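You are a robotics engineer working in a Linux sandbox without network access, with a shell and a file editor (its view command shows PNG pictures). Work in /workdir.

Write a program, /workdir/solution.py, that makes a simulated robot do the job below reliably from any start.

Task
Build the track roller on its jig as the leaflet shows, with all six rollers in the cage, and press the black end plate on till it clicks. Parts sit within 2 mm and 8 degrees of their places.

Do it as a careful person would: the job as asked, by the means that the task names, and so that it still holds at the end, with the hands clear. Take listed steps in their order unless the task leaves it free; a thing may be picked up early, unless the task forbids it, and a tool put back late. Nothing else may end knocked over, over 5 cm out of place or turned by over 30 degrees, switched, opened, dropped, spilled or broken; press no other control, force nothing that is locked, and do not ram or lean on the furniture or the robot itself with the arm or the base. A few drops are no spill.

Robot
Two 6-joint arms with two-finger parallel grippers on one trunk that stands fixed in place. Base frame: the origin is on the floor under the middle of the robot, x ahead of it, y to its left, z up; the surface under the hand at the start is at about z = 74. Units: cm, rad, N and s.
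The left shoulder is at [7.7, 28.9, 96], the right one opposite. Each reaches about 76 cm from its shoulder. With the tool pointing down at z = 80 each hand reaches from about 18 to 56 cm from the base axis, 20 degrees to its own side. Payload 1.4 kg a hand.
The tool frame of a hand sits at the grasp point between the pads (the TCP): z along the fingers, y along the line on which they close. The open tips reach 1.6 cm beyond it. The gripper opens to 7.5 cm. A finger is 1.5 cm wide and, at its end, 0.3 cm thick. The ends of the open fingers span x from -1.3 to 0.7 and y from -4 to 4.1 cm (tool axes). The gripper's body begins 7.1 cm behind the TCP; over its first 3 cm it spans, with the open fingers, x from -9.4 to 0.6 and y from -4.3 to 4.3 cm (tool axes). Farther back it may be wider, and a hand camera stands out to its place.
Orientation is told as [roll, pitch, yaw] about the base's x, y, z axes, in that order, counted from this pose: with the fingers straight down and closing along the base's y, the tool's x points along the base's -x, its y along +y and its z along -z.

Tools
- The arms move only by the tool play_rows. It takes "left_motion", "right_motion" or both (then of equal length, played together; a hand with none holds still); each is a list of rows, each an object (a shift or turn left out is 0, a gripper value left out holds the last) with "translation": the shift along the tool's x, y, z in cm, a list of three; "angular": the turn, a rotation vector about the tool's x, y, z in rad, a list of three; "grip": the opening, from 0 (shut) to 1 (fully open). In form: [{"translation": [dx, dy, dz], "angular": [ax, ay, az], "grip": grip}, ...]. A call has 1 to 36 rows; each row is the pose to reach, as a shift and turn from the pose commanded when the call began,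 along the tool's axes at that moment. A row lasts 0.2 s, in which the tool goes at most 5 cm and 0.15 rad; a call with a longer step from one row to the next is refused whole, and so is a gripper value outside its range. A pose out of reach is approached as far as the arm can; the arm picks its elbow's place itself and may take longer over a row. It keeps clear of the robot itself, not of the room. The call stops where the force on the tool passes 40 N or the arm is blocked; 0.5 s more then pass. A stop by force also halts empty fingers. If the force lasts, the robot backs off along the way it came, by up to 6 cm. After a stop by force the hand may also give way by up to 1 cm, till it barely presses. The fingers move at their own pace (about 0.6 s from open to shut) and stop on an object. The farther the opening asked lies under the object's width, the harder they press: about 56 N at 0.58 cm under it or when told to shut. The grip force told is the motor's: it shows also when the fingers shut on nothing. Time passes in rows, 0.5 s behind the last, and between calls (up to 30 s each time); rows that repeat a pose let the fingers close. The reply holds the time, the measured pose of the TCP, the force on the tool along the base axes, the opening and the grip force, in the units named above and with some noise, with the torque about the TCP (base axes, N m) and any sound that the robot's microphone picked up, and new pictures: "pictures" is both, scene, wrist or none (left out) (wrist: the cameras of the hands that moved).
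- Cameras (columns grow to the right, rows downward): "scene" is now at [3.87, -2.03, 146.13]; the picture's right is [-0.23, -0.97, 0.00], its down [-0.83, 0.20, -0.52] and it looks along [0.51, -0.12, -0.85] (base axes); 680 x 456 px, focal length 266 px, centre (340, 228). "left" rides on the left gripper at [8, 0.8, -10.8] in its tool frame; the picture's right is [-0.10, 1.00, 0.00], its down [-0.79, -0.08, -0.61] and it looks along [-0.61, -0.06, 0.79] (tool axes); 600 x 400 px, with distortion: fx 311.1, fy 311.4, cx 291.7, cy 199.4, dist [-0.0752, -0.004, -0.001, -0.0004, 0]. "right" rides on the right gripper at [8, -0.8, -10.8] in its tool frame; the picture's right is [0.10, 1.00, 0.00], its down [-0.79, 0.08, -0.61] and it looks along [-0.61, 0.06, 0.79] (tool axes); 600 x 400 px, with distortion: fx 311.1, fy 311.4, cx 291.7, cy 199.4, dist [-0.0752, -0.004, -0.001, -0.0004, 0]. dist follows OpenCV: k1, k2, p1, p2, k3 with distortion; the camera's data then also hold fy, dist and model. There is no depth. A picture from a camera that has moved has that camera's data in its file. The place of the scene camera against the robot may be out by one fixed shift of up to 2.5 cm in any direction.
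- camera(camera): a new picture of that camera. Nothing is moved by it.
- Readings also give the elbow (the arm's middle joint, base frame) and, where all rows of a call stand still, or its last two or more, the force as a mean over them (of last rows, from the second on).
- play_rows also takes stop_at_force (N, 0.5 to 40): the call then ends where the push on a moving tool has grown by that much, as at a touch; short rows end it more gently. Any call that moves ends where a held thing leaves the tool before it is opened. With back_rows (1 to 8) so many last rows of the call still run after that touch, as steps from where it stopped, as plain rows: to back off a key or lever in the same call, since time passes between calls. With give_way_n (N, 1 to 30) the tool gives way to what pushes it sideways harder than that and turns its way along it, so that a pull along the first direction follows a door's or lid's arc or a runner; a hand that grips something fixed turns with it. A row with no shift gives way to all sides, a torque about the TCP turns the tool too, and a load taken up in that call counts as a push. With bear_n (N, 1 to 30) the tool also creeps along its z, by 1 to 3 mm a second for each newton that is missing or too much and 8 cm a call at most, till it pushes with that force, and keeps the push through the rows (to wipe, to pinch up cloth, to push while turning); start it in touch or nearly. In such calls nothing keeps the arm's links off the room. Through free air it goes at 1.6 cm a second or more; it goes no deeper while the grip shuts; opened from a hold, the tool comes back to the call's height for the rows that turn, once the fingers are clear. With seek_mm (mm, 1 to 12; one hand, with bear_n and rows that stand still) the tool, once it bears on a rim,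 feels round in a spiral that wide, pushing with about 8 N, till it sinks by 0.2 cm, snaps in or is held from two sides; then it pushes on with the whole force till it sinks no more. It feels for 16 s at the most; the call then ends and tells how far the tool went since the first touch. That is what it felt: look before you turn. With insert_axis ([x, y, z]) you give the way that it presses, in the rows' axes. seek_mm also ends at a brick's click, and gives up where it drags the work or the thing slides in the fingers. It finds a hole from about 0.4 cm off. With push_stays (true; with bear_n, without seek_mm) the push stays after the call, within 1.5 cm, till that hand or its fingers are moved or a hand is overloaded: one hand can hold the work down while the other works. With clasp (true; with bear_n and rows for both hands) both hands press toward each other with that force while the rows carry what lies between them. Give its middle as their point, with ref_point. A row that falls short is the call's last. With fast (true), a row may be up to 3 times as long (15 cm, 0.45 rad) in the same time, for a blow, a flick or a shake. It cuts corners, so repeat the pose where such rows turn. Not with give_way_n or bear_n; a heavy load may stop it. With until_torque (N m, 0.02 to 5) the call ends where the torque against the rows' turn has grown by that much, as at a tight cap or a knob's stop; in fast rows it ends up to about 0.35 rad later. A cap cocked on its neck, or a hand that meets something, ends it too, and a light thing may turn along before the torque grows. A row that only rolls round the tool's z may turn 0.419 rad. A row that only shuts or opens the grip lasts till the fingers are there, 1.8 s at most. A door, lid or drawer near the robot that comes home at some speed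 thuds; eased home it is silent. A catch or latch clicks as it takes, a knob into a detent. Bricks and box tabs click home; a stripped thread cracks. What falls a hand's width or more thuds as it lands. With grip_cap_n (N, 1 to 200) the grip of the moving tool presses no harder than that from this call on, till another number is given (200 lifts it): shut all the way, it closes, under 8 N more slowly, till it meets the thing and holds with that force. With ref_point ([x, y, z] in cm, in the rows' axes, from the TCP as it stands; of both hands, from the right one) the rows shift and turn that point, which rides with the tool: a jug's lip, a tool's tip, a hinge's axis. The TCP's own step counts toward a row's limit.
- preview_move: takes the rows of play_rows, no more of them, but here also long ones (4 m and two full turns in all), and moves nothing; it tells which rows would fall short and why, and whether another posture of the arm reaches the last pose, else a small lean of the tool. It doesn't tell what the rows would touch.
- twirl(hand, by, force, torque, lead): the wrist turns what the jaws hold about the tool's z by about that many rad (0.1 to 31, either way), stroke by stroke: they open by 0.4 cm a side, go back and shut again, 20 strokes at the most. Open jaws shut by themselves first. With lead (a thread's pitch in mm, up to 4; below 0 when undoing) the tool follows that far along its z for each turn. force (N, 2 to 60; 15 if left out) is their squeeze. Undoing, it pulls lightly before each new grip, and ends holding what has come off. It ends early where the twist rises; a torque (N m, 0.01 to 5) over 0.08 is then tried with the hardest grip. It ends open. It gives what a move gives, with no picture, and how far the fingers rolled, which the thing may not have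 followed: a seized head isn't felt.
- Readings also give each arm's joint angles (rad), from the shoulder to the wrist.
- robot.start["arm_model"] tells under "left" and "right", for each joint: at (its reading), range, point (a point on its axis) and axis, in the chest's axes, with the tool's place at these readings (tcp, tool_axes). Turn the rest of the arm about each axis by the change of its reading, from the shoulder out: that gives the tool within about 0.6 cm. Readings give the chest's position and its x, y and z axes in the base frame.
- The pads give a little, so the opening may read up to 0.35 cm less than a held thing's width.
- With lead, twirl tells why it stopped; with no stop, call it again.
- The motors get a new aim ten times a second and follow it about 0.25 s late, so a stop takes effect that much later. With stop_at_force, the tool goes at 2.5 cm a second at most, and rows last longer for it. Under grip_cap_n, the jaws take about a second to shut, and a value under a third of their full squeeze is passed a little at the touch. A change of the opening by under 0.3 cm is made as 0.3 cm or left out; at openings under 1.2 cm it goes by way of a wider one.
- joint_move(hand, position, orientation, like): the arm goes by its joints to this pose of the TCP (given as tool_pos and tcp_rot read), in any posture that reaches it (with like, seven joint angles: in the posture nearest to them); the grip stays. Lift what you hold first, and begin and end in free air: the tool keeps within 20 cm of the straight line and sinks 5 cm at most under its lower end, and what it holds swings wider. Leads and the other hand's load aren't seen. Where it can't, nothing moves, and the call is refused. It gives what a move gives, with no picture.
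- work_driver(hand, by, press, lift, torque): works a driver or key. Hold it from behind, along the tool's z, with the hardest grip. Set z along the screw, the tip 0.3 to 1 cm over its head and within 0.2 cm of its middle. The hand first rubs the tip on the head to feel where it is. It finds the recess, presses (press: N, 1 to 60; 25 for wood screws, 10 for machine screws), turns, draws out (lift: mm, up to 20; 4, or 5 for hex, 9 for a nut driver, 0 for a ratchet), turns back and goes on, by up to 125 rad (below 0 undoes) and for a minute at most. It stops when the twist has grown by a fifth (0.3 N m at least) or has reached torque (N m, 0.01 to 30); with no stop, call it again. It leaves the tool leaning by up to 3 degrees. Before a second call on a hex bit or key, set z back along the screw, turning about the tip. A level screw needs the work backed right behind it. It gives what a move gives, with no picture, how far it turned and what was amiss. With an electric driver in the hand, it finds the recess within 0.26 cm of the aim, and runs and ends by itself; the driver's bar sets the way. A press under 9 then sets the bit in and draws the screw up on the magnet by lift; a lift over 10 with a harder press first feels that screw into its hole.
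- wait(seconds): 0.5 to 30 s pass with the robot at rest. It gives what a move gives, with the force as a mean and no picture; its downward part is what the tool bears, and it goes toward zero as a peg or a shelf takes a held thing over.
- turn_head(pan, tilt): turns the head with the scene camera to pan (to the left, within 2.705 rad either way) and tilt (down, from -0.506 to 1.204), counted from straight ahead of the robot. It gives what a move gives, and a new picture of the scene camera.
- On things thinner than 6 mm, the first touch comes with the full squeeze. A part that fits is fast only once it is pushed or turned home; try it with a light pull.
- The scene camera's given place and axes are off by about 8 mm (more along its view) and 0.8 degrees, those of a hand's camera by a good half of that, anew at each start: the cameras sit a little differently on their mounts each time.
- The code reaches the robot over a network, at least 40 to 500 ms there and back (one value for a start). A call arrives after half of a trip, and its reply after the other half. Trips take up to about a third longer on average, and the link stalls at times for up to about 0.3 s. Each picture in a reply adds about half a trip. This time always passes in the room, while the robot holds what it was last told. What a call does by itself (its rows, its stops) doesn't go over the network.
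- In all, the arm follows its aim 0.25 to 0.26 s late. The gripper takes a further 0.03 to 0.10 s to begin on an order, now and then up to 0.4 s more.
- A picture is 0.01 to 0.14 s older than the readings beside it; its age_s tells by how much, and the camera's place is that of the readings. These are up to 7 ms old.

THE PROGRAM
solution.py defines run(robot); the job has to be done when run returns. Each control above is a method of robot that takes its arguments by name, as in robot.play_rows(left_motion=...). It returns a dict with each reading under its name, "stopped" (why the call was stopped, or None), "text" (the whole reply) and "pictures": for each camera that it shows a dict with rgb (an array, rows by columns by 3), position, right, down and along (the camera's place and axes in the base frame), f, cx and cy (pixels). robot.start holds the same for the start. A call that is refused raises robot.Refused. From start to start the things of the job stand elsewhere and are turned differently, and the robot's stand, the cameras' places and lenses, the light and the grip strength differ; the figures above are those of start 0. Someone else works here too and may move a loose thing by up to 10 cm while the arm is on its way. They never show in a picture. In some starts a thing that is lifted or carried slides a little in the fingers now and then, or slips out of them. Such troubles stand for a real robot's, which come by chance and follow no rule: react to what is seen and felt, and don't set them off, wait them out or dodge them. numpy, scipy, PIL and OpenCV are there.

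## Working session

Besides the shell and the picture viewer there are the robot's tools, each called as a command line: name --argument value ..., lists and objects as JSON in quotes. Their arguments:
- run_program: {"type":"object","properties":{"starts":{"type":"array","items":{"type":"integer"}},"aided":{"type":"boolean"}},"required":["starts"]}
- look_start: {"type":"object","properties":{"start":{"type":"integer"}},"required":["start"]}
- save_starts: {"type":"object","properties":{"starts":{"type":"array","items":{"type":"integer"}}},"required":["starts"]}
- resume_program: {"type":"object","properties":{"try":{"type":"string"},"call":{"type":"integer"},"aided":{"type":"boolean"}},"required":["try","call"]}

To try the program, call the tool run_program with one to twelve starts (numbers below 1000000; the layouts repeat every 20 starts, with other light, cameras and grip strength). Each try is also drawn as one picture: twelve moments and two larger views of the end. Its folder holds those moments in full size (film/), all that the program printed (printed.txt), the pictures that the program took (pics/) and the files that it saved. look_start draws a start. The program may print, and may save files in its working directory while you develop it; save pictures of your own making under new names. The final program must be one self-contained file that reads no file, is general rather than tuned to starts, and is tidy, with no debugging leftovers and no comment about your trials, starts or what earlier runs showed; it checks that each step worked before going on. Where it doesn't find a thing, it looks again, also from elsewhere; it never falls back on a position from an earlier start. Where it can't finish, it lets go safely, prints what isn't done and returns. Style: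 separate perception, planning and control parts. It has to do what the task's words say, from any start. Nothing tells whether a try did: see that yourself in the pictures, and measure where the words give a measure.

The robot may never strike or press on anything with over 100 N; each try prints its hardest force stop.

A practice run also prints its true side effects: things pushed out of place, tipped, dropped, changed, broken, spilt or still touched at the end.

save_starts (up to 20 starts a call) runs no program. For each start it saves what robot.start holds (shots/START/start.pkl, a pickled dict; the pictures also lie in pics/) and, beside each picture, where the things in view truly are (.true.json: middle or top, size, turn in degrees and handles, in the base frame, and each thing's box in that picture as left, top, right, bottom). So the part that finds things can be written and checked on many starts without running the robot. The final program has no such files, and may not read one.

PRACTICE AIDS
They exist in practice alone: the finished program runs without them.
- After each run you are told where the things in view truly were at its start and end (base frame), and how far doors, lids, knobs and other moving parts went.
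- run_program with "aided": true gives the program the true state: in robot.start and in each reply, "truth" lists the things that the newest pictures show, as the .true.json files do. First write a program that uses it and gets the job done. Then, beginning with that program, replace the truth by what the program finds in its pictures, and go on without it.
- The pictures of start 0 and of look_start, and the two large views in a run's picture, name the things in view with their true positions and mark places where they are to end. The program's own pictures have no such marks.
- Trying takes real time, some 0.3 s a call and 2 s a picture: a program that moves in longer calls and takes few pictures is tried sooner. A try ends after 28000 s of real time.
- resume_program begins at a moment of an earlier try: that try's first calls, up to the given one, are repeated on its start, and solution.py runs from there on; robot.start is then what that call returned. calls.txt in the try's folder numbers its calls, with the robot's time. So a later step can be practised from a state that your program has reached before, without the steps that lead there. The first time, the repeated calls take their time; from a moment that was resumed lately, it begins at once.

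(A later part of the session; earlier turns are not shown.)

```bash
cd /workdir && cat src/f_plan.py src/g_arm.py
```

```text
# ======================================================================================
# Planning
# ======================================================================================

TILTS = np.radians([-33, -24, -12, 0, 8, 15, 22, 29, 36, 43, 50])
RIGHTING_TILTS = np.radians([(-25, 50), (-21, 53), (-17, 55)])
RISE = 2.5
PRESS_OPENING, PRESS_FORCE = 3.0, 30


def hand_points(opening):
    """Points on the skin of the hand, in the tool's frame, densest at the fingertips."""
    points = []
    for z in (TIP, 1.3, 1.0, 0.6, 0.1, -0.5, -1.2, -2.0, -2.7, -3.8, -4.7, -6.0):
        xs = np.linspace(finger_back(z), TIP_FRONT, 4 if z > 0 else 6)
        points += [(x, side * (opening / 2 + depth), z) for x in xs for side in (1, -1)
                   for depth in (0, finger_thickness(z))]
    points += [(x, y, -7.1) for x in (-9.4, -6, -3, TIP_FRONT) for y in (-4.4, -2, 0, 2, 4.4)]
    points += [(x, y, z) for x, z in ((4, -10.1), (8, -10.1), (10.1, -12.2), (9, -15))
               for y in (-2.9, 0, 2.9)]
    points += [(-4.4 + 3.5 * x, 3.5 * y, z) for x, y, _ in spoke(np.arange(8) * np.pi / 4)
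               for z in (-13, -18, -23)]
    return np.array(points)


def skin(opening, load=None):
    """Points on the hand and round the part it holds, in the tool's frame."""
    if load is None:
        return hand_points(opening)
    rim = load.kind.radius * spoke(np.arange(8) * np.pi / 4)
    return np.vstack([hand_points(opening), carry(load.pose, rim)])


def stand_off(model, tool, points):
    """How far the tool has to move out to pass the platform on its way up or down."""
    spots = model.on_base(tool[None], points)
    return float(np.max((PLATFORM + 2.3 - spots[..., 0])[spots[..., 2] < PLATFORM_TOP + 0.5], initial=0))


def way_up(tools):
    """From where a hand comes down, for each cm of height: from straight above, or along
    its fingers if they lean far back, as they do to reach under something."""
    return np.where(tools[..., 2, :1] > 0.48, tools[..., :3, 2] / tools[..., 2, 2:3], Z)


def grasp_pose(kind, foot, yaw, tilt):
    """The tool pose(s) that hold a part whose underside is at foot."""
    yaw, tilt = np.broadcast_arrays(yaw, tilt)
    pad = 0.05 + 0.2 * np.clip(tilt / 0.5, -1, 1)
    if kind is FALLEN_ROLLER:
        pad = np.where(tilt <= RIGHTING_TILTS[-1, 0], 0.35, pad - 0.3)
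    ahead = TIP * np.sin(tilt) - pad * np.cos(tilt)
    below = TIP * np.cos(tilt) + np.maximum(TIP_FRONT * np.sin(tilt), TIP_BACK * np.sin(tilt))
    return hand_pose(foot - ahead[..., None] * spoke(yaw) + (kind.grip_height + below)[..., None] * Z,
                     yaw, tilt)


def grasp_yaws(kind, pose):
    """The turns of the hand at which the fingers may take a part."""
    if kind.facets:
        return heading_of(pose) + np.arange(kind.facets) * 2 * np.pi / kind.facets
    return np.radians(np.arange(0, 360, 10))


@dataclass
class Move:
    """A way to take a thing and put it down: the arm, its yaw and tilt at either end, and
    where the part is to be."""

    cost: float
    side: str = None
    take: tuple = None
    put: tuple = None
    goal: np.ndarray = None


class Planner:
    """Chooses arms, grasps and paths that keep clear of the bench's things. It shuns poses
    like those in failures."""

    TOO_COSTLY = 12.0

    def __init__(self, bench, models):
        self.bench, self.models = bench, models
        self.failures = {side: [] for side in models}

    def reach_cost(self, side, tools, rise):
        model = self.models[side]
        angles = model.angles(np.stack([tools, shift(rise * Z) @ tools]))
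        slack = model.kin.slack(angles).min(0)
        return np.where(slack > 0.035, 2 * np.exp(-np.abs(slack) / 0.12) + 0.5 * angles[0, :, 4] ** 2, np.inf)

    def clearance(self, side, tools, points, without=None):
        """How far the points keep from known solids, and how far above unknown things.
        The robot itself insists on a gap at the platform."""
        spots = carried(tools, points)
        room = np.where(points[:, 2] < -3, spots[..., 2] - TABLE - 0.5, 9).min(1)
        for solid in self.bench.solids(without):
            near = solid.beyond(place_of(tools)) < 18
            if near.any():
                room[near] = np.minimum(room[near], solid.distance(spots[near]).min(1))
        for height in (0, 2.2):
            true, reckoned = off_platform(self.models[side].on_base(shift(height * way_up(tools)) @ tools, points))
            gap = np.where(points[:, 2] < -4, 1.5, 0.9)
            room = np.minimum(room, np.minimum(true - 0.4, reckoned - gap).min(1))
        heights = self.bench.grid.lookup(self.bench.heights, spots)
        return room, np.where(heights > 0, spots[..., 2] - TABLE - heights, 9).min(1)

    def sight_cost(self, side, tools, point, without=None):
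        """Above zero where something stands between the camera and the point."""
        model = self.models[side]
        rays = point + (place_of(tools @ model.mount())[:, None] - point) * np.linspace(0.1, 1, 25)[:, None]
        room = np.min([solid.distance(rays) for solid in self.bench.solids(without)]
                      + [off_platform(rays - model.origin) - 0.5], axis=0)
        return ramp(-room.min(1), -1.0, 0.0)

    def cost(self, side, tools, opening, without=None, rise=6.0):
        """How awkward each pose is for an arm; infinite where it can't be taken."""
        costs = self.reach_cost(side, tools, rise)
        able = np.isfinite(costs)
        if able.any():
            room, headroom = self.clearance(side, tools[able], hand_points(opening), without)
            cramped = 0.8 / (np.clip(room, 0, 2) + 0.1) + 2 * np.maximum(1.5 - headroom, 0)
            costs[able] += np.where((room > 0.12) & (headroom > -3.5), cramped, np.inf)
        for failed in self.failures[side]:
            alike = np.einsum("nij,ij->n", tools[:, :3, :3], failed[:3, :3]) > 1 + 2 * np.cos(0.4)
            costs += 2.0 * (alike & (apart(place_of(tools), place_of(failed)) < 3.5))
        return costs

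    def grasp_costs(self, side, kind, pose, tilts, opening, without=None):
        """For each tilt, the least cost of holding a part at pose, and the yaw for it."""
        yaws = grasp_yaws(kind, pose)
        tools = grasp_pose(kind, place_of(pose), yaws, tilts[:, None]).reshape(-1, 4, 4)
        costs = self.cost(side, tools, opening, without)
        raised = shift(2 * Z) @ tools
        costs += 2 * self.sight_cost(side, raised, place_of(pose) + (kind.height + 1) * Z, without)
        if apart(place_of(pose), self.bench.axis) < 3:
            jig = invert(raised @ self.models[side].mount()) @ self.bench.jig
            costs += 3 * ramp(-jig[:, 1, 3] / jig[:, 2, 3], 0.38, 0.6)
        costs = costs.reshape(len(tilts), -1)
        return costs.min(1), yaws[costs.argmin(1)]

    def mounting(self, thing, last_side=None):
        """The best move of a part onto the jig. A roller is best seen with the hand upright."""
        kind = thing.kind
        if kind is FALLEN_ROLLER:
            return Move(np.inf)
        goals = [seat @ shift(kind.fall * Z) for seat in self.bench.seats(kind)]
        dislike = np.where(TILTS < 0.55, 3 * np.tan(0.6 + np.clip(TILTS, 0, 0.55)) - 2, np.inf)
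        return self.transfer(thing, goals, last_side, dislike if kind is ROLLER else 0)

    def transfer(self, thing, goals, last_side=None, dislike=0):
        """The best move of a thing to one of the goal poses. dislike: a cost for each tilt."""
        best, kind = Move(np.inf), thing.kind
        for side in self.models:
            take, take_yaws = self.grasp_costs(side, kind, thing.pose, TILTS, kind.opening, thing)
            take += 4 * (TILTS - 0.1) ** 2 + dislike + 0.5 * (side != last_side)
            for goal in goals if np.isfinite(take).any() else ():
                put, put_yaws = self.grasp_costs(side, kind, goal, TILTS, release_opening(kind), thing)
                k = np.argmin(take + put)
                if take[k] + put[k] < best.cost:
                    best = Move(take[k] + put[k], side, (take_yaws[k], TILTS[k]), (put_yaws[k], TILTS[k]), goal)
        return best

    def righting(self, thing):
        """The best move that stands a fallen roller up, by tilting the hand that holds it."""
        best, (first, last) = Move(np.inf), RIGHTING_TILTS.T
        yaws = np.radians(np.arange(0, 360, 15))
        for side in self.models:
            take, take_yaws = self.grasp_costs(side, FALLEN_ROLLER, thing.pose, first, ROLLER.opening, thing)
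            for k in np.flatnonzero(np.isfinite(take)):
                for spot in self.free_spots(thing, 16):
                    tools = righted_pose(first[k], spot, yaws, last[k])
                    put = self.cost(side, tools, ROLLER.opening, thing) + 0.03 * apart(spot, thing.foot)
                    if take[k] + put.min() < best.cost:
                        best = Move(take[k] + put.min(), side, (take_yaws[k], first[k]),
                                    (yaws[put.argmin()], last[k]), upright(spot))
        return best

    def free_spots(self, thing, count):
        """Places on the bare table, within easy reach, with the most room round them."""
        bench = self.bench
        cells = bench.grid.points(TABLE)[::8, ::8]
        room = np.min([bench.distance_to((bench.heights > 0) | bench.scenery)[::8, ::8]]
                      + [solid.beyond(cells) for solid in bench.solids(thing)], axis=0)
        reach = np.min([np.abs(apart(cells, model.kin.base) - 38) for model in self.models.values()], axis=0)
        fit = (room > thing.kind.radius + 2.5) & (cells[..., 0] > PLATFORM + 10) & (
            apart(cells, bench.axis) > 11) & (np.abs(carry(invert(bench.jig), cells)[..., 1]) < bench.BAY - 5)
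        worth = np.minimum(room, 8) - 0.5 * np.maximum(reach - 4, 0) - 0.1 * apart(cells, thing.foot)
        spots = []
        for spot in cells[fit][np.argsort(-worth[fit])]:
            if len(spots) < count and all(apart(spot, other) > 4 for other in spots + [thing.foot]):
                spots.append(spot)
        return spots

    def relay(self, thing, last_side=None):
        """The best move to a free spot, from where the next one will be easier."""
        goals = []
        for spot in self.free_spots(thing, 16):
            shoulder = min((model.kin.base for model in self.models.values()), key=lambda base: apart(base, spot))
            goals.append(upright(spot, np.arctan2(*(spot - shoulder)[1::-1])))
        if thing.kind is FALLEN_ROLLER:
            goals.sort(key=lambda goal: min(
                self.grasp_costs(side, thing.kind, goal, RIGHTING_TILTS[:, 0], ROLLER.opening, thing)[0].min()
                for side in self.models))
        return self.transfer(thing, goals[:4], last_side)

    def unloading(self, side, thing, tilt):
        """The best move that puts a thing, already held at that tilt, on a free spot."""
        best = Move(np.inf)
        for spot in self.free_spots(thing, 16):
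            goal = upright(spot, np.arctan2(*(spot - self.models[side].kin.base)[1::-1]))
            (cost,), (yaw,) = self.grasp_costs(side, thing.kind, goal, np.array([tilt]), thing.kind.opening)
            if cost < best.cost:
                best = Move(cost, side, (yaw, tilt), (yaw, tilt), goal)
        return best

    def pressing(self, last_side=None):
        """The arm and tool pose in which the fingertips stand on the seated end plate."""
        yaws = np.radians(np.arange(0, 360, 10))
        tools = hand_pose(self.bench.axis + (END_PLATE.seat + END_PLATE.height + TIP) * Z, yaws, 0 * yaws)
        costs = {side: self.cost(side, shift(0.6 * Z) @ tools, PRESS_OPENING) + 0.5 * (side != last_side)
                 for side in self.models}
        return self.cheapest(dict.fromkeys(costs, tools), costs)

    @staticmethod
    def cheapest(tools, costs):
        """The arm and pose of the least cost; Nones if no arm can take any."""
        side = min(costs, key=lambda side: costs[side].min())
        return (side, tools[side][costs[side].argmin()]) if np.isfinite(costs[side].min()) else (None, None)

    def sweep(self):
        """Points whose close views cover the job's part of the bench, the nearest first."""
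        points = carry(self.bench.jig, [(x, y, 0) for x in (-20, -7, 9) for y in (-17, 0, 17)])
        points[:, 0] = np.maximum(points[:, 0], PLATFORM + 5)
        return [point + 5 * Z for point in points]

    def aimed(self, side, point, yaws, tilts, aims):
        """Tool poses in which the point lies at aims, given in the camera's frame."""
        return hand_pose(point, yaws, tilts) @ shift(-carry(self.models[side].mount(), aims))

    def viewpoint(self, point, last_side=None, without=None, avoid=()):
        """The arm and tool pose for a steep, close look at point, unlike those in avoid."""
        yaws, tilts, slopes, ranges = (values.ravel() for values in np.meshgrid(
            np.radians(np.arange(0, 360, 15)), np.radians(np.arange(-25, 51, 12.5)),
            (-0.3, -0.17), (17.5, 21, 25)))
        tools, costs = {}, {}
        for side, model in self.models.items():
            tools[side] = self.aimed(side, point, yaws, tilts, ranges[:, None] * (Z + np.outer(slopes, Y)))
            eyes = place_of(tools[side] @ model.mount())
            costs[side] = (self.cost(side, tools[side], FULL_OPENING, rise=RISE) + 0.15 * ranges
                           + 3 * apart(eyes, point) / np.maximum(eyes[:, 2] - point[2], 1)
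                           + 8 * self.sight_cost(side, tools[side], point, without)
                           + sum(4 * ramp(-np.linalg.norm(eyes - eye, axis=1), -12, -4) for eye in avoid)
                           + 1.5 * (side != last_side))
        return self.cheapest(tools, costs)

    def tour(self, side, count, rng):
        """Tool poses from which the arm's camera sees the jig in many different ways."""
        yaws, tilts, across, down, ranges = rng.uniform(
            (-np.pi, -0.4, -0.35, -0.38, 18), (np.pi, 0.6, 0.35, -0.25, 27), (4000, 5)).T
        aims = unit(np.c_[across, down, np.ones_like(down)]) * ranges[:, None]
        tools = self.aimed(side, self.bench.axis + Z, yaws, tilts, aims)
        tools = tools[self.reach_cost(side, tools, RISE) < 1.5]
        room, headroom = self.clearance(side, tools, hand_points(FULL_OPENING))
        tools = tools[(room > 3.0) & (headroom > 3.5) & (tools[:, 2, 3] > TABLE + 9)][:count]
        return tools[np.argsort(self.models[side].angles(tools)[:, 5])]

    def route(self, side, start, end, opening, load=None):
        """Joint rows from start to end, lifted over whatever is between. load: the part
        that rides with the tool."""
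        model, bench = self.models[side], self.bench
        first, last = model.tool(start), model.tool(end)
        count = int(max(np.abs(end - start).max() / 0.07, 1.2 * np.linalg.norm(place_of(last - first)) / 2.2)) + 2
        angles = np.linspace(start, end, count)
        tools = np.array([model.tool(row) for row in angles])
        points = skin(opening, load)
        spots = carried(tools, points)
        tallest = max([kind.height for kind in PARTS if bench.missing(kind) - (load is not None and kind is load.kind)] + [2.0])
        roof = TABLE + np.maximum(bench.grid.lookup(ndimage.maximum_filter(bench.heights, 11), spots), tallest)
        for solid in bench.solids():
            roof = np.where(solid.beyond(spots) < 2.0, np.maximum(roof, solid.top), roof)
        roof[model.on_base(tools, points)[..., 0].min(0) < PLATFORM + 1.9] = PLATFORM_TOP + 0.8
        needed = np.maximum(roof + (2.5 if load is None else 1.4) - spots[..., 2], 0).max(1)
        steps = np.abs(np.arange(count) - np.arange(count)[:, None])
        lifts = (needed - 1.0 * np.maximum(steps - 1, 0)).max(1)
        up, down = (np.arange(0, lifts[k], 1.0) for k in (0, -1))
        path = np.vstack([shift(np.outer(up, Z)) @ first, shift(np.outer(lifts, Z)) @ tools,
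                          shift(np.outer(down[::-1], Z)) @ last])
        return list(np.clip(model.angles(path), *(model.kin.limits + [0.01, -0.01]).T))[1:]


def release_opening(kind):
    return kind.grip_width + 0.6 if kind is ROLLER else kind.opening


def righted_pose(first_tilt, spot, yaw, tilt):
    """The tool pose(s) in which a fallen roller, taken at first_tilt, stands on its edge at spot."""
    middle = carry(invert(grasp_pose(FALLEN_ROLLER, 0 * Z, 0.0, first_tilt)), ROLLER.radius * Z)
    lean = np.pi / 2 - (tilt - first_tilt)
    height = ROLLER.height / 2 * np.cos(lean) + ROLLER.radius * np.sin(lean)
    return hand_pose(spot + height * Z + 0 * spoke(yaw), yaw, tilt) @ shift(-middle)

# ======================================================================================
# Control: one arm
# ======================================================================================


class Mishap(Exception):
    """A step went wrong in a way that another attempt may mend."""


class Arm:
    """Moves one arm along joint paths and makes up for the friction in its joints.

    Each joint is commanded ahead by what it trails, and exact poses are always entered
    from the same side. What is left of the error goes into the believed command.
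    """

    TRAIL = np.array([0.004, 0.020, 0.010, 0.008, 0.010, 0.014])
    SIDEWAYS = np.array([1.0, 0, 0, 0, 1.0, 1.0])
    WIND_UP = 0.018
    ROWS_A_CALL = 36

    def __init__(self, robot, side):
        self.robot, self.side = robot, side
        self.kin = Kinematics(robot.start, side)
        self.grip, self.clicks = 1.0, 0
        self.read(robot.start)
        self.forget_command()

    def read(self, reply):
        tool = shift(reply[self.side + "_tool_pos"])
        tool[:3, :3] = Rotation.from_euler("xyz", reply[self.side + "_tcp_rot"]).as_matrix()
        self.angles = self.kin.angles(tool @ FINGERS_DOWN)
        self.width = float(reply[self.side + "_width"])
        self.clicks += any(sound in str(reply.get("heard")) for sound in ("snap", "click"))
        self.reply = reply

    def forget_command(self):
        """After a stop the command is unknown: take it to be where the arm is."""
        self.command, self.goal = self.angles.copy(), self.angles.copy()
        self.course = np.zeros(6)

    def send(self, steps, **options):
        rows = [{"translation": step[:3].tolist(), "angular": step[3:].tolist(), "grip": self.grip}
                for step in steps]
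        try:
            self.read(self.robot.play_rows(**{self.side + "_motion": rows}, **options))
        except self.robot.Refused as refusal:
            self.forget_command()
            raise Mishap(f"a move was refused: {refusal}") from refusal

    def press(self, force, back):
        """Bears along the fingers till something clicks, then eases the command back till
        the tool has come away by back."""
        clicks = self.clicks
        for _ in range(2):
            self.send(np.zeros((25, 6)), bear_n=force)
            dbg('  bear', self.reply[self.side + '_contact_force'], self.reply[self.side + '_tool_pos'], self.reply.get('heard')) #dbg
            if self.clicks > clicks or self.reply["stopped"]:
                break
        pressed = self.kin.tool(self.angles)
        for _ in range(24):
            self.send(np.outer([0.4, 0.8, 1.2], np.r_[-Z, 0, 0, 0]))
            if step_between(pressed, self.kin.tool(self.angles))[2] < -back:
                break
        dbg('  back', self.reply[self.side + '_contact_force'], self.reply[self.side + '_tool_pos']) #dbg
        self.forget_command()

    def play(self, commands, **options):
        """Plays rows of joint commands. Tells whether they ran to their end."""
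        commands = [row for start, end in zip([self.command] + commands, commands)
                    for row in self.rows_between(start, end, 4.4, 0.135)]
        for first in range(0, len(commands), self.ROWS_A_CALL):
            part = commands[first:first + self.ROWS_A_CALL]
            start = self.kin.tool(self.command)
            self.send([step_between(start, pose) for pose in self.kin.tool(np.array(part))], **options)
            self.command = np.array(part[-1])
            short = "out of reach" in self.reply["text"] and np.abs(self.angles - self.command).max() > 0.06
            if self.reply["stopped"] or short:
                self.forget_command()
                return False
        return True

    def rows_between(self, start, end, pace, swing=0.075):
        """Joint rows from start to end, with at most pace cm and swing rad in each."""
        step = step_between(self.kin.tool(start), self.kin.tool(end))
        count = max(np.linalg.norm(step[:3]) / pace, np.linalg.norm(step[3:]) / swing,
                    np.abs(end - start).max() / swing)
        return list(np.linspace(start, end, int(count) + 2)[1:])

    def follow(self, rows, learn=0.0, **options):
        """Goes through joint rows, and makes up for that share of the error at the end."""
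        commands, run = [], np.zeros(6)
        for row in rows:
            move = row - self.goal
            course = np.where(np.abs(move) > 4e-4, np.sign(move), self.course)
            run = np.where(course == self.course, run, 0) + np.abs(move)
            self.goal, self.course = row, course
            commands.append(row + course * self.TRAIL)
        if not self.play(commands + commands[-1:], **options):
            return False
        self.command = self.command + np.where(run > 0.012, self.angles - self.goal, 0) * learn
        return True


class Hand:
    """An arm together with its model: it goes to true poses, grips and looks."""

    def __init__(self, robot, side):
        self.robot, self.side, self.arm = robot, side, Arm(robot, side)
        stated = stated_pose(robot.start["pictures"][side])
        self.model = ArmModel(self.arm.kin, invert(self.arm.kin.tool(self.arm.angles)) @ stated)
        self.rest = np.array([0.95 if side == "left" else -0.95, -0.15, 1.55, 1.6, 0, 0])
        self.load, self.errand = None, self.tool

    @property
    def tool(self):
        return self.model.tool(self.arm.angles)

    @property
    def aim(self):
        return self.model.tool(self.arm.goal)

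    def angles(self, tools):
        return np.clip(self.model.angles(tools), *(self.arm.kin.limits + [0.005, -0.005]).T)

    def picture(self):
        self.arm.play([self.arm.command], pictures="wrist")
        return self.arm.reply["pictures"][self.side], self.arm.angles, self.arm.width

    def view(self, picture=None):
        picture, angles, width = picture or self.picture()
        dbg(pose=self.model.camera(angles), tool=self.model.tool(angles), width=width, load=self.load and (self.load.kind.name, self.load.pose)) #dbg
        return View(picture, self.model.camera(angles),
                    [hand_blocker(self.model.tool(angles), width + 0.1), self.model.in_platform])

    @property
    def holds(self):
        return self.load is not None and self.arm.width > self.load.kind.grip_width - 0.6

    @property
    def carried(self):
        """The held part, where it now is in the room."""
        return Thing(self.load.kind, self.tool @ self.load.pose)

    def follow(self, rows, learn=1.0, **options):
        self.errand = self.model.tool(rows[-1])
        ran = self.arm.follow(rows, learn, **options)
        if self.load and not self.holds:
            raise Mishap(f"the {self.load.kind.name} left the fingers")
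        if not ran:
            raise Mishap(f"the {self.side} arm was stopped: {self.arm.reply['stopped'] or 'out of reach'}")

    def line(self, start, end, pace):
        """Joint rows along the straight line between two sets of angles."""
        first = self.model.tool(start)
        step = step_between(first, self.model.tool(end))
        shares = np.linspace(0, 1, int(np.linalg.norm(step[:3]) / pace) + 2)[1:]
        rows = self.angles(np.array([first @ nudge(share * step) for share in shares]))
        rows += np.outer(shares, end - rows[-1]) + np.outer(1 - shares, start - self.angles(first))
        return list(np.where(Arm.SIDEWAYS, start + np.outer(shares, end - start), rows))

    def above(self, angles, height=RISE):
        """The angles that lift the tool by height, slanting away from the platform if that
        is close. But for this, the joints that move the tool sideways stay as they are."""
        lifted = shift(height * Z) @ self.model.tool(angles)
        out = min(stand_off(self.model, lifted, skin(self.arm.width, self.load)), height)
        return self.angles(shift(out * X) @ lifted) + Arm.SIDEWAYS * (angles - self.angles(lifted))

    def rise(self, height):
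        self.follow(self.line(self.arm.goal, self.above(self.arm.goal, max(height, 0)), 0.6), 0.0)

    def stroke(self, tool, pace=0.35, slant=0 * Z):
        """Goes down to a pose. The joints that move the tool sideways are left alone, but for
        making up the level offset slant."""
        end = self.angles(tool)
        end = np.where(Arm.SIDEWAYS, self.arm.goal + end - self.angles(shift(slant) @ tool), end)
        self.follow(self.line(self.arm.goal, end, pace), 0.0)

    def enter(self, tool, learn=1.0):
        """Comes down to a nearby pose, with each joint arriving from its usual side."""
        end = self.angles(tool)
        top, wind_up = self.above(end), Arm.SIDEWAYS * Arm.WIND_UP
        below = place_of(tool)[2] + RISE - place_of(self.aim)[2]
        start = self.above(self.arm.goal, max(below - 1, 0))
        self.follow(self.line(self.arm.goal, start, 0.8) + self.arm.rows_between(start, top - wind_up, 1.0)
                    + [top - share * wind_up for share in (1, 0.6, 0.25, 0)] + self.line(top, end, 0.4), learn)

    def settle(self, tool, tolerance=0.05):
        """Enters a pose over again until the motors read that the fingertips are there."""
        for attempt in range(5):
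            self.enter(tool, 0.5 if attempt else 1.0)
            if apart(carry(self.tool, TIP * Z), carry(tool, TIP * Z)) < tolerance * (1 + attempt / 3):
                return

    def open(self, opening):
        self.load = None
        self.move_fingers(opening)

    def move_fingers(self, opening):
        self.arm.grip = opening / FULL_OPENING
        self.arm.play([self.arm.command] * 3)
```

```bash
cd /workdir && cat src/a_geometry.py src/b_view.py
```

```text
"""Builds the track roller on its jig: race, cage, tyre, six rollers, end plate.

Lengths are in cm and angles in rad. Poses are 4 x 4 matrices. The room's frame is
the base frame, tied to the jig, so that both arms and all cameras agree on it.
"""
from dataclasses import dataclass
from functools import cached_property

import cv2
import numpy as np
from scipy import ndimage
from scipy.optimize import least_squares
from scipy.spatial.transform import Rotation

# ======================================================================================
# Geometry
# ======================================================================================

X, Y, Z = np.eye(3)
TABLE = 74.0
FINGERS_DOWN = np.diag([-1.0, 1.0, -1.0, 1.0])


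def shift(offset):
    """The pose(s) that shift by offset."""
    offset = np.asarray(offset, float)
    pose = np.zeros(offset.shape[:-1] + (4, 4)) + np.eye(4)
    pose[..., :3, 3] = offset
    return pose


def turn(axis, angle):
    """The pose(s) that turn about coordinate axis 0, 1 or 2."""
    angle = np.asarray(angle, float)
    pose = np.zeros(angle.shape + (4, 4)) + np.eye(4)
    i, j = (axis + 1) % 3, (axis + 2) % 3
    pose[..., i, i] = pose[..., j, j] = np.cos(angle)
    pose[..., j, i] = np.sin(angle)
    pose[..., i, j] = -np.sin(angle)
    return pose


def nudge(step):
    """The pose made of a shift, step[:3], and a rotation vector, step[3:]."""
    pose = shift(step[:3])
    pose[:3, :3] = cv2.Rodrigues(np.array(step[3:], float))[0]
    return pose


def step_between(start, end):
    """The step for which start @ nudge(step) is end."""
    change = invert(start) @ end
    return np.r_[change[:3, 3], Rotation.from_matrix(change[:3, :3]).as_rotvec()]


def invert(pose):
    return np.linalg.inv(pose)


def carry(pose, points):
    """Points, given in the frame of pose, in the frame that pose is given in."""
    return np.asarray(points, float) @ pose[:3, :3].T + pose[:3, 3]


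def carried(poses, points):
    """For each of many poses, the points that ride with it."""
    return np.einsum("nij,pj->npi", poses[:, :3, :3], points) + place_of(poses)[:, None]


def place_of(pose):
    return pose[..., :3, 3]


def heading_of(pose):
    return float(np.arctan2(pose[1, 0], pose[0, 0]))


def lean_of(pose):
    """The angle between the z axis of pose and the vertical."""
    return float(np.arccos(np.clip(pose[2, 2], -1, 1)))


def upright(point, yaw=0.0):
    return shift(point) @ turn(2, yaw)


def hand_pose(point, yaw, tilt):
    """The tool at point, fingers down, then tilted away from its camera and turned."""
    return shift(point) @ turn(2, yaw) @ turn(1, -np.asarray(tilt)) @ FINGERS_DOWN


def spoke(angle):
    """Level unit vector(s) at the given angle(s)."""
    angle = np.asarray(angle, float)
    return np.stack([np.cos(angle), np.sin(angle), np.zeros_like(angle)], -1)


def unit(vectors):
    return vectors / (np.linalg.norm(vectors, axis=-1, keepdims=True) + 1e-12)


def wrap(angle, period=2 * np.pi):
    return (angle + period / 2) % period - period / 2


def apart(a, b):
    """The level distance between points."""
    return np.linalg.norm(np.asarray(a)[..., :2] - np.asarray(b)[..., :2], axis=-1)


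def beyond_box(points, half):
    """How far points lie outside a level rectangle about the origin; below zero inside."""
    over = np.abs(np.asarray(points)[..., :2]) - half
    return np.linalg.norm(np.maximum(over, 0), axis=-1) + np.minimum(over.max(-1), 0)


class Kinematics:
    """One arm's chain. Its six angles count from the arm standing straight up."""

    AXES = (2, 1, 1, 1, 0, 2)
    REPORTED = [0, 1, 3, 4, 5, 6]
    LEAST_BEND = 0.47

    def __init__(self, start, side):
        model = start["arm_model"][side]
        chest = np.array(start["chest position"], float)
        points = np.array(model["point"])[self.REPORTED] + chest
        axes = unit(np.array(model["axis"])[self.REPORTED])
        tool = shift(chest + model["tcp"])
        tool[:3, :3] = Rotation.from_matrix(np.array(model["tool_axes"]).T).as_matrix()
        wrist = points[4] + axes[4] * ((points[5] - points[4]) @ axes[4])
        self.base = np.r_[points[0, :2], points[1, 2]]
        self.shoulder = float(apart(points[1], points[0]))
        self.upper = np.linalg.norm(points[2] - points[1])
        self.fore = np.linalg.norm(points[3] - points[2])
        self.link = np.linalg.norm(wrist - points[3])
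        self.wrist = carry(invert(tool), wrist)
        angles = self.angles(tool)
        frames = self.frames(angles)
        sense = np.array([np.sign(frames[j][:3, a] @ axes[j]) for j, a in enumerate(self.AXES)])
        room = (np.array(model["range"]) - np.array(model["at"])[:, None])[self.REPORTED]
        self.limits = np.sort(angles[:, None] + sense[:, None] * room, axis=1)
        self.limits[2, 0] = max(self.limits[2, 0], self.LEAST_BEND)

    def frames(self, angles):
        """The poses of the six joints and of the tool."""
        angles = np.asarray(angles, float)
        offsets = (self.base, self.shoulder * X, self.upper * Z, self.fore * Z,
                   self.link * Z, 0 * Z)
        pose, frames = np.eye(4), []
        for joint, (offset, axis) in enumerate(zip(offsets, self.AXES)):
            pose = pose @ shift(offset) @ turn(axis, angles[..., joint])
            frames.append(pose)
        return frames + [pose @ shift(-self.wrist)]

    def tool(self, angles):
        return self.frames(angles)[-1]

    def angles(self, tool):
        """The joint angles for the tool's pose(s); out of reach, the elbow is straight."""
        wrist = place_of(tool) + tool[..., :3, :3] @ self.wrist - self.base
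        swing = np.arctan2(wrist[..., 1], wrist[..., 0])
        local = turn(2, -swing) @ tool
        pitch = np.arctan2(local[..., 0, 2], local[..., 2, 2]) % (2 * np.pi)
        out = np.hypot(wrist[..., 0], wrist[..., 1]) - self.shoulder - self.link * np.sin(pitch)
        up = wrist[..., 2] - self.link * np.cos(pitch)
        cosine = (out**2 + up**2 - self.upper**2 - self.fore**2) / (2 * self.upper * self.fore)
        bend = np.arccos(np.clip(cosine, -1, 1))
        lift = np.arctan2(out, up) - np.arctan2(self.fore * np.sin(bend),
                                                self.upper + self.fore * np.cos(bend))
        sway = -np.arcsin(np.clip(local[..., 1, 2], -1, 1))
        roll = np.arctan2(local[..., 1, 0], local[..., 1, 1])
        return np.stack([swing, lift, bend, pitch - lift - bend, sway, roll], -1)

    def slack(self, angles):
        """How far the angles keep from the nearest joint limit; below zero beyond it."""
        return np.minimum(angles - self.limits[:, 0], self.limits[:, 1] - angles).min(-1)

    def weight_torques(self, angles):
        """Roughly what gravity asks of each joint, in N m."""
        frames = self.frames(angles)
        at = [place_of(frame) for frame in frames]
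        hand = place_of(frames[6] @ shift([-3.5, 0, -9]))
        masses = ((1, 1.4, (at[1] + at[2]) / 2), (2, 0.9, 0.4 * at[2] + 0.6 * at[3]),
                  (3, 0.4, at[4]), (4, 0.4, at[5]), (5, 0.7, hand))
        torques = np.zeros(np.shape(angles))
        for joint, axis in enumerate(self.AXES):
            for last, mass, centre in masses:
                if last >= joint:
                    moment = np.cross(centre - at[joint], -0.0981 * mass * Z)
                    torques[..., joint] += (moment * frames[joint][..., :3, axis]).sum(-1)
        return torques

# ======================================================================================
# Perception: pictures
# ======================================================================================


def stated_pose(picture):
    """The camera's pose as the robot states it."""
    pose = shift(picture["position"])
    axes = np.c_[picture["right"], picture["down"], picture["along"]]
    pose[:3, :3] = Rotation.from_matrix(axes).as_matrix()
    return pose


def wood_among(red, blue):
    """Which pixels show wood: the warmest colour, but for tape and brass, that is common."""
    warmth = np.log((red + 1) / (blue + 1))
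    lit = (red > 45) & (warmth < 1.0)
    if lit.sum() < 50:
        return red >= 0
    warmest = np.percentile(warmth[lit], 95)
    return lit & (np.abs(warmth - warmest + 0.07) < 0.13)


class View:
    """A picture and its camera, with the colours measured against the bench's wood.

    light: brightness, 1 on wood. cool: blue beyond the wood's share, 0 on wood in any
    shade, above 0 on steel, paper and the jig, below 0 on brass and tape. hue: the like,
    but regardless of brightness. green: beyond the wood's share. The blockers tell what stands in the camera's way.
    """

    def __init__(self, picture, pose, blockers=()):
        self.pose, self.blockers = pose, list(blockers)
        self.focal = np.array([picture["f"], picture.get("fy", picture["f"])], float)
        self.centre = np.array([picture["cx"], picture["cy"]], float) - 0.5
        self.lens = np.array(picture.get("dist", np.zeros(5)), float)
        rgb = np.asarray(picture["rgb"], np.float32)
        self.size = np.array(rgb.shape[1::-1])
        red, green, blue = rgb[::3, ::3].reshape(-1, 3).T
        wood = wood_among(red, blue)
        share = float(np.median(blue[wood] / (red[wood] + 1)))
        level = float(np.median(red[wood])) + 1
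        self.light = rgb.sum(-1) / (float(np.median((red + green + blue)[wood])) + 1)
        green = np.log((rgb[..., 1] + 12) / np.sqrt((rgb[..., 0] + 12) * (rgb[..., 2] + 12)))
        self.green = green - np.median(green[::3, ::3].ravel()[wood])
        self.cool = (rgb[..., 2] - share * rgb[..., 0]) / level
        self.hue = np.log((rgb[..., 2] + 12 * share) / (share * (rgb[..., 0] + 12)))

    @property
    def eye(self):
        return self.pose[:3, 3]

    @cached_property
    def steel(self):
        grey = ramp(-np.abs(ndimage.uniform_filter(self.green, 3) + 0.06), -0.3, -0.2)
        return ramp(self.hue, 0.15, 0.35) * ramp(-self.hue, -1.0, -0.85) * grey

    @cached_property
    def mirror(self):
        """Steel, also where it mirrors something black."""
        return np.maximum(self.steel, ramp(-self.light, -0.32, -0.2))

    @cached_property
    def brass(self):
        return ramp(-self.hue, 0.1, 0.3)

    @cached_property
    def foreign(self):
        """Neither wood nor yellow tape."""
        return ramp(self.hue, 0.18, 0.35)

    @cached_property
    def shade(self):
        return -np.log(np.clip(self.light, 0.1, 1.3))

    @cached_property
    def unblocked(self):
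        """1 at the pixels that no blocker close to the camera covers."""
        spots = np.stack(np.meshgrid(*(np.arange(2, size, 4) for size in self.size)), -1)
        rays = np.dstack([(spots - self.centre) / self.focal, np.ones(spots.shape[:2])])
        points = carry(self.pose, rays[..., None, :] * np.arange(5, 15, 0.25)[:, None])
        covered = np.zeros(spots.shape[:2], bool)
        for contains in self.blockers:
            covered |= contains(points).any(-1)
        clear = ~ndimage.binary_dilation(covered, iterations=2)
        return cv2.resize(clear.astype(np.float32), tuple(self.size.tolist()))

    def pixels(self, points):
        local = (np.asarray(points, float) - self.eye) @ self.pose[:3, :3]
        x, y = (local[..., i] / np.maximum(local[..., 2], 1e-3) for i in (0, 1))
        k1, k2, p1, p2, k3 = self.lens
        r2 = np.minimum(x * x + y * y, 2.5)
        gain = 1 + r2 * (k1 + r2 * (k2 + r2 * k3))
        bent = (x * gain + 2 * p1 * x * y + p2 * (r2 + 2 * x * x),
                y * gain + 2 * p2 * x * y + p1 * (r2 + 2 * y * y))
        return np.stack(bent, -1) * self.focal + self.centre

    def shows(self, pixels, border=3):
        return np.all((pixels >= border) & (pixels <= self.size - 1 - border), axis=-1)

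    @staticmethod
    def sample(channel, pixels, smooth=cv2.INTER_LINEAR):
        spots = np.clip(pixels, -1e3, 1e4).astype(np.float32).reshape(-1, 2)
        count = len(spots)
        spots = np.resize(spots, (count // 1024 + 1, 1024, 2))
        values = cv2.remap(channel, spots, None, smooth, borderMode=cv2.BORDER_REPLICATE)
        return values.ravel()[:count].reshape(pixels.shape[:-1])


class Grid:
    """A square of cells on the bench."""

    def __init__(self, middle, reach, cell):
        self.cell = cell
        steps = np.arange(-round(reach / cell), round(reach / cell) + 1) * cell
        self.corner = np.asarray(middle, float)[:2] + steps[0]
        self.xy = np.stack(np.meshgrid(steps, steps, indexing="ij"), -1) + np.asarray(middle)[:2]

    def points(self, z):
        return np.dstack([self.xy, np.full(self.xy.shape[:2], z)])

    def lookup(self, values, points):
        index = np.rint((np.asarray(points)[..., :2] - self.corner) / self.cell).astype(int)
        index = np.clip(index, 0, len(values) - 1)
        return values[index[..., 0], index[..., 1]]

    def mean_over(self, values, shape, reach):
        """For each cell, the mean of values over shape(x, y), laid around that cell."""
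        offsets = Grid((0, 0), reach, self.cell).xy
        kernel = shape(offsets[..., 0], offsets[..., 1]).astype(np.float32)
        return cv2.filter2D(values.astype(np.float32), -1, kernel / kernel.sum())


def ramp(values, low, high):
    """0 up to low, 1 from high on."""
    return np.clip((values - low) / (high - low), 0, 1)


# ======================================================================================
# Perception: fitting outlines
# ======================================================================================

# An outline has a row for each point of an edge, in the thing's own frame: the point,
# the way along the edge, a way across it, the channel that shows it, and whether that
# channel rises (1) or falls (-1) across it, or may do either (0).
LIGHT, COOL, HUE = range(3)
FAINTEST = np.array([0.03, 0.015, 0.04])


def edge_rows(points, along, across, channel, sense):
    columns = np.broadcast_arrays(points, along, across)
    return np.c_[np.hstack(columns), np.tile([channel, sense], (len(columns[0]), 1))]


def line_edge(start, end, across, channel, sense, count):
    points = np.linspace(start, end, 2 * count + 1)[1::2]
    return edge_rows(points, unit(np.subtract(end, start)), np.array(across, float), channel, sense)


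def ring_edge(eye, radius, z, side, channel, sense, count=48, middle=(0, 0, 0)):
    """A level circle: its "near" or "far" side as seen from eye, or "all" of it."""
    out = spoke((np.arange(count) + 0.5) * 2 * np.pi / count)
    points = middle + radius * out + z * Z
    near = ((eye - points) * out).sum(1) > 0
    rows = edge_rows(points, np.cross(Z, out), out, channel, sense)
    return rows[{"near": near, "far": ~near, "all": near | True}[side]]


def wall_edges(eye, radius, low, high, channel, sense, count=6):
    """The two sides of an upright cylinder as seen from eye."""
    half = np.arccos(min(radius / max(np.hypot(*eye[:2]), 1e-6), 1))
    outs = spoke(np.arctan2(eye[1], eye[0]) + np.array([-half, half]))
    return np.vstack([line_edge(radius * out + low * Z, radius * out + high * Z, out,
                                channel, sense, count) for out in outs])


def tubes(pose, shape):
    """Tells of points whether they lie in tubes (inner and outer radius, foot, top)."""
    to_local = invert(pose)

    def contains(points):
        local = carry(to_local, points)
        radius, z = np.hypot(local[..., 0], local[..., 1]), local[..., 2]
        return np.any([(radius >= inner) & (radius < outer) & (z > foot) & (z < top)
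                       for inner, outer, foot, top in shape], axis=0)
    return contains


def in_sight(view, points, blockers):
    """Which points the camera sees past the blockers (tests like that of tubes)."""
    clear = view.shows(view.pixels(points))
    steps = np.r_[np.arange(0.2, 3, 0.1), np.arange(3, 22, 0.3)]
    to_eye = view.eye - points
    lengths = np.minimum(steps, np.linalg.norm(to_eye, axis=-1)[..., None] - 3)
    rays = points[..., None, :] + unit(to_eye)[..., None, :] * lengths[..., None]
    for contains in blockers:
        clear &= ~contains(rays).any(-1)
    return clear


@dataclass
class Fit:
    pose: np.ndarray
    support: float = 0.0
    seen: float = 0.0
    doubt: np.ndarray = None


class OutlineFitter:
    """Finds the pose at which a thing's outline lies on the edges of a view."""

    def __init__(self, view, outline, body=(), blockers=()):
        self.view, self.outline, self.body = view, outline, body
        self.blockers = view.blockers + list(blockers)
        self.channels = (view.light, view.cool, view.hue)

    def lay_out(self, pose):
        """The rows in sight, their pixels, the way across them there, and their share."""
        rows = self.outline(carry(invert(pose), self.view.eye))
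        blockers = self.blockers + ([tubes(pose, self.body)] if self.body else [])
        clear = in_sight(self.view, carry(pose, rows[:, :3]), blockers)
        rows = rows[clear]
        pixels, along, across = (self.view.pixels(carry(pose, rows[:, :3] + 0.01 * way))
                                 for way in (0, rows[:, 3:6], rows[:, 6:9]))
        normals = unit(along - pixels)[:, ::-1] * [1, -1]
        normals *= np.sign(((across - pixels) * normals).sum(1))[:, None]
        return rows, pixels, normals, clear.mean()

    def values(self, rows, pixels, smooth=cv2.INTER_LINEAR):
        """Each row's channel at its pixels, in units of the faintest edge."""
        values = np.zeros(pixels.shape[:-1], np.float32)
        for index, channel in enumerate(self.channels):
            mine = rows[:, 9] == index
            if mine.any():
                values[mine] = View.sample(channel, pixels[mine], smooth) / FAINTEST[index]
        return values

    def search(self, pose, reach, heights):
        """The best shift of pose: within reach along its x and y, by heights along its z."""
        rows, pixels, normals, _ = self.lay_out(pose)
        if len(rows) < 6:
            return pose
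        cell = max(1.5 * np.linalg.norm(place_of(pose) - self.view.eye) / self.view.focal[0],
                   reach / 22)
        offsets = Grid((0, 0), reach, cell).points(0).reshape(-1, 3)
        offsets = offsets[np.linalg.norm(offsets, axis=1) <= reach]
        offsets = np.vstack([offsets + height * Z for height in heights])
        spots = self.view.pixels(carry(pose, rows[:, None, :3] + offsets))
        across = 2.0 * normals[:, None]
        rise = self.values(rows, spots + across) - self.values(rows, spots - across)
        rise = np.where(rows[:, 10:] == 0, np.abs(rise) - 1.5, rise * rows[:, 10:])
        return pose @ shift(offsets[np.argmax(np.tanh(rise / 6).sum(0))])

    def find_edges(self, rows, pixels, normals, window):
        """How far across each row the edge lies, in pixels, and how clear it is (0 to 1)."""
        steps = np.arange(-2 * window - 5, 2 * window + 5.1) / 2
        spots = pixels[:, None] + normals[:, None] * steps[:, None]
        slope = 2 * ndimage.gaussian_filter1d(self.values(rows, spots, cv2.INTER_CUBIC), 1.4, order=1)
        slope = np.where(rows[:, 10:] == 0, np.abs(slope), slope * rows[:, 10:])
        before, here, after = slope[:, 3:-5], slope[:, 4:-4], slope[:, 5:-3]
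        peaks = np.where((here >= before) & (here > after), np.maximum(here, 0), 0)
        best = np.argmax(peaks * np.exp(-0.5 * (steps[4:-4] / window) ** 2), axis=1)
        before, here, after, peak = (a[np.arange(len(rows)), best] for a in (before, here, after, peaks))
        offset = steps[4:-4][best] + 0.25 * (before - after) / np.minimum(before - 2 * here + after, -1e-6)
        return np.where(peak > 0, offset, 0), ramp(peak, 0.4, 1.4)

    def refine(self, pose, guess, spread, windows):
        """Pulls pose onto the edges; spread says how far each freedom may leave guess."""
        firmness = np.diag(1 / np.square(spread))
        for window in windows:
            rows, pixels, normals, seen = self.lay_out(pose)
            if len(rows) < 6:
                return Fit(guess)
            offsets, clarity = self.find_edges(rows, pixels, normals, window)
            points = rows[:, :3]
            pull = np.stack([((self.view.pixels(carry(pose, points + 1e-3 * way)) - pixels)
                              * normals).sum(1) / 1e-3 for way in (X, Y, Z)], 1)
            pull = np.c_[pull, np.cross(points, pull)]
            step = np.zeros(6)
            for scale in (1.0, 0.5, 0.3, 0.25):
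                weights = clarity / (1 + ((offsets - pull @ step) / (scale * window)) ** 2) ** 2
                weights = weights / (0.35 * window) ** 2
                doubt = np.linalg.inv(pull.T @ (pull * weights[:, None]) + firmness)
                step = doubt @ (pull.T @ (weights * offsets) - firmness @ step_between(guess, pose))
            pose = pose @ nudge(step)
        support = np.mean(clarity * (np.abs(offsets - pull @ step) < 0.9))
        return Fit(pose, float(support), float(seen), doubt)

    def fit(self, guess, spread, reach=0.0, heights=(0.0,), windows=(4, 3, 2, 2)):
        start = self.search(guess, reach, heights) if reach else guess
        return self.refine(start, guess, spread, windows)
```

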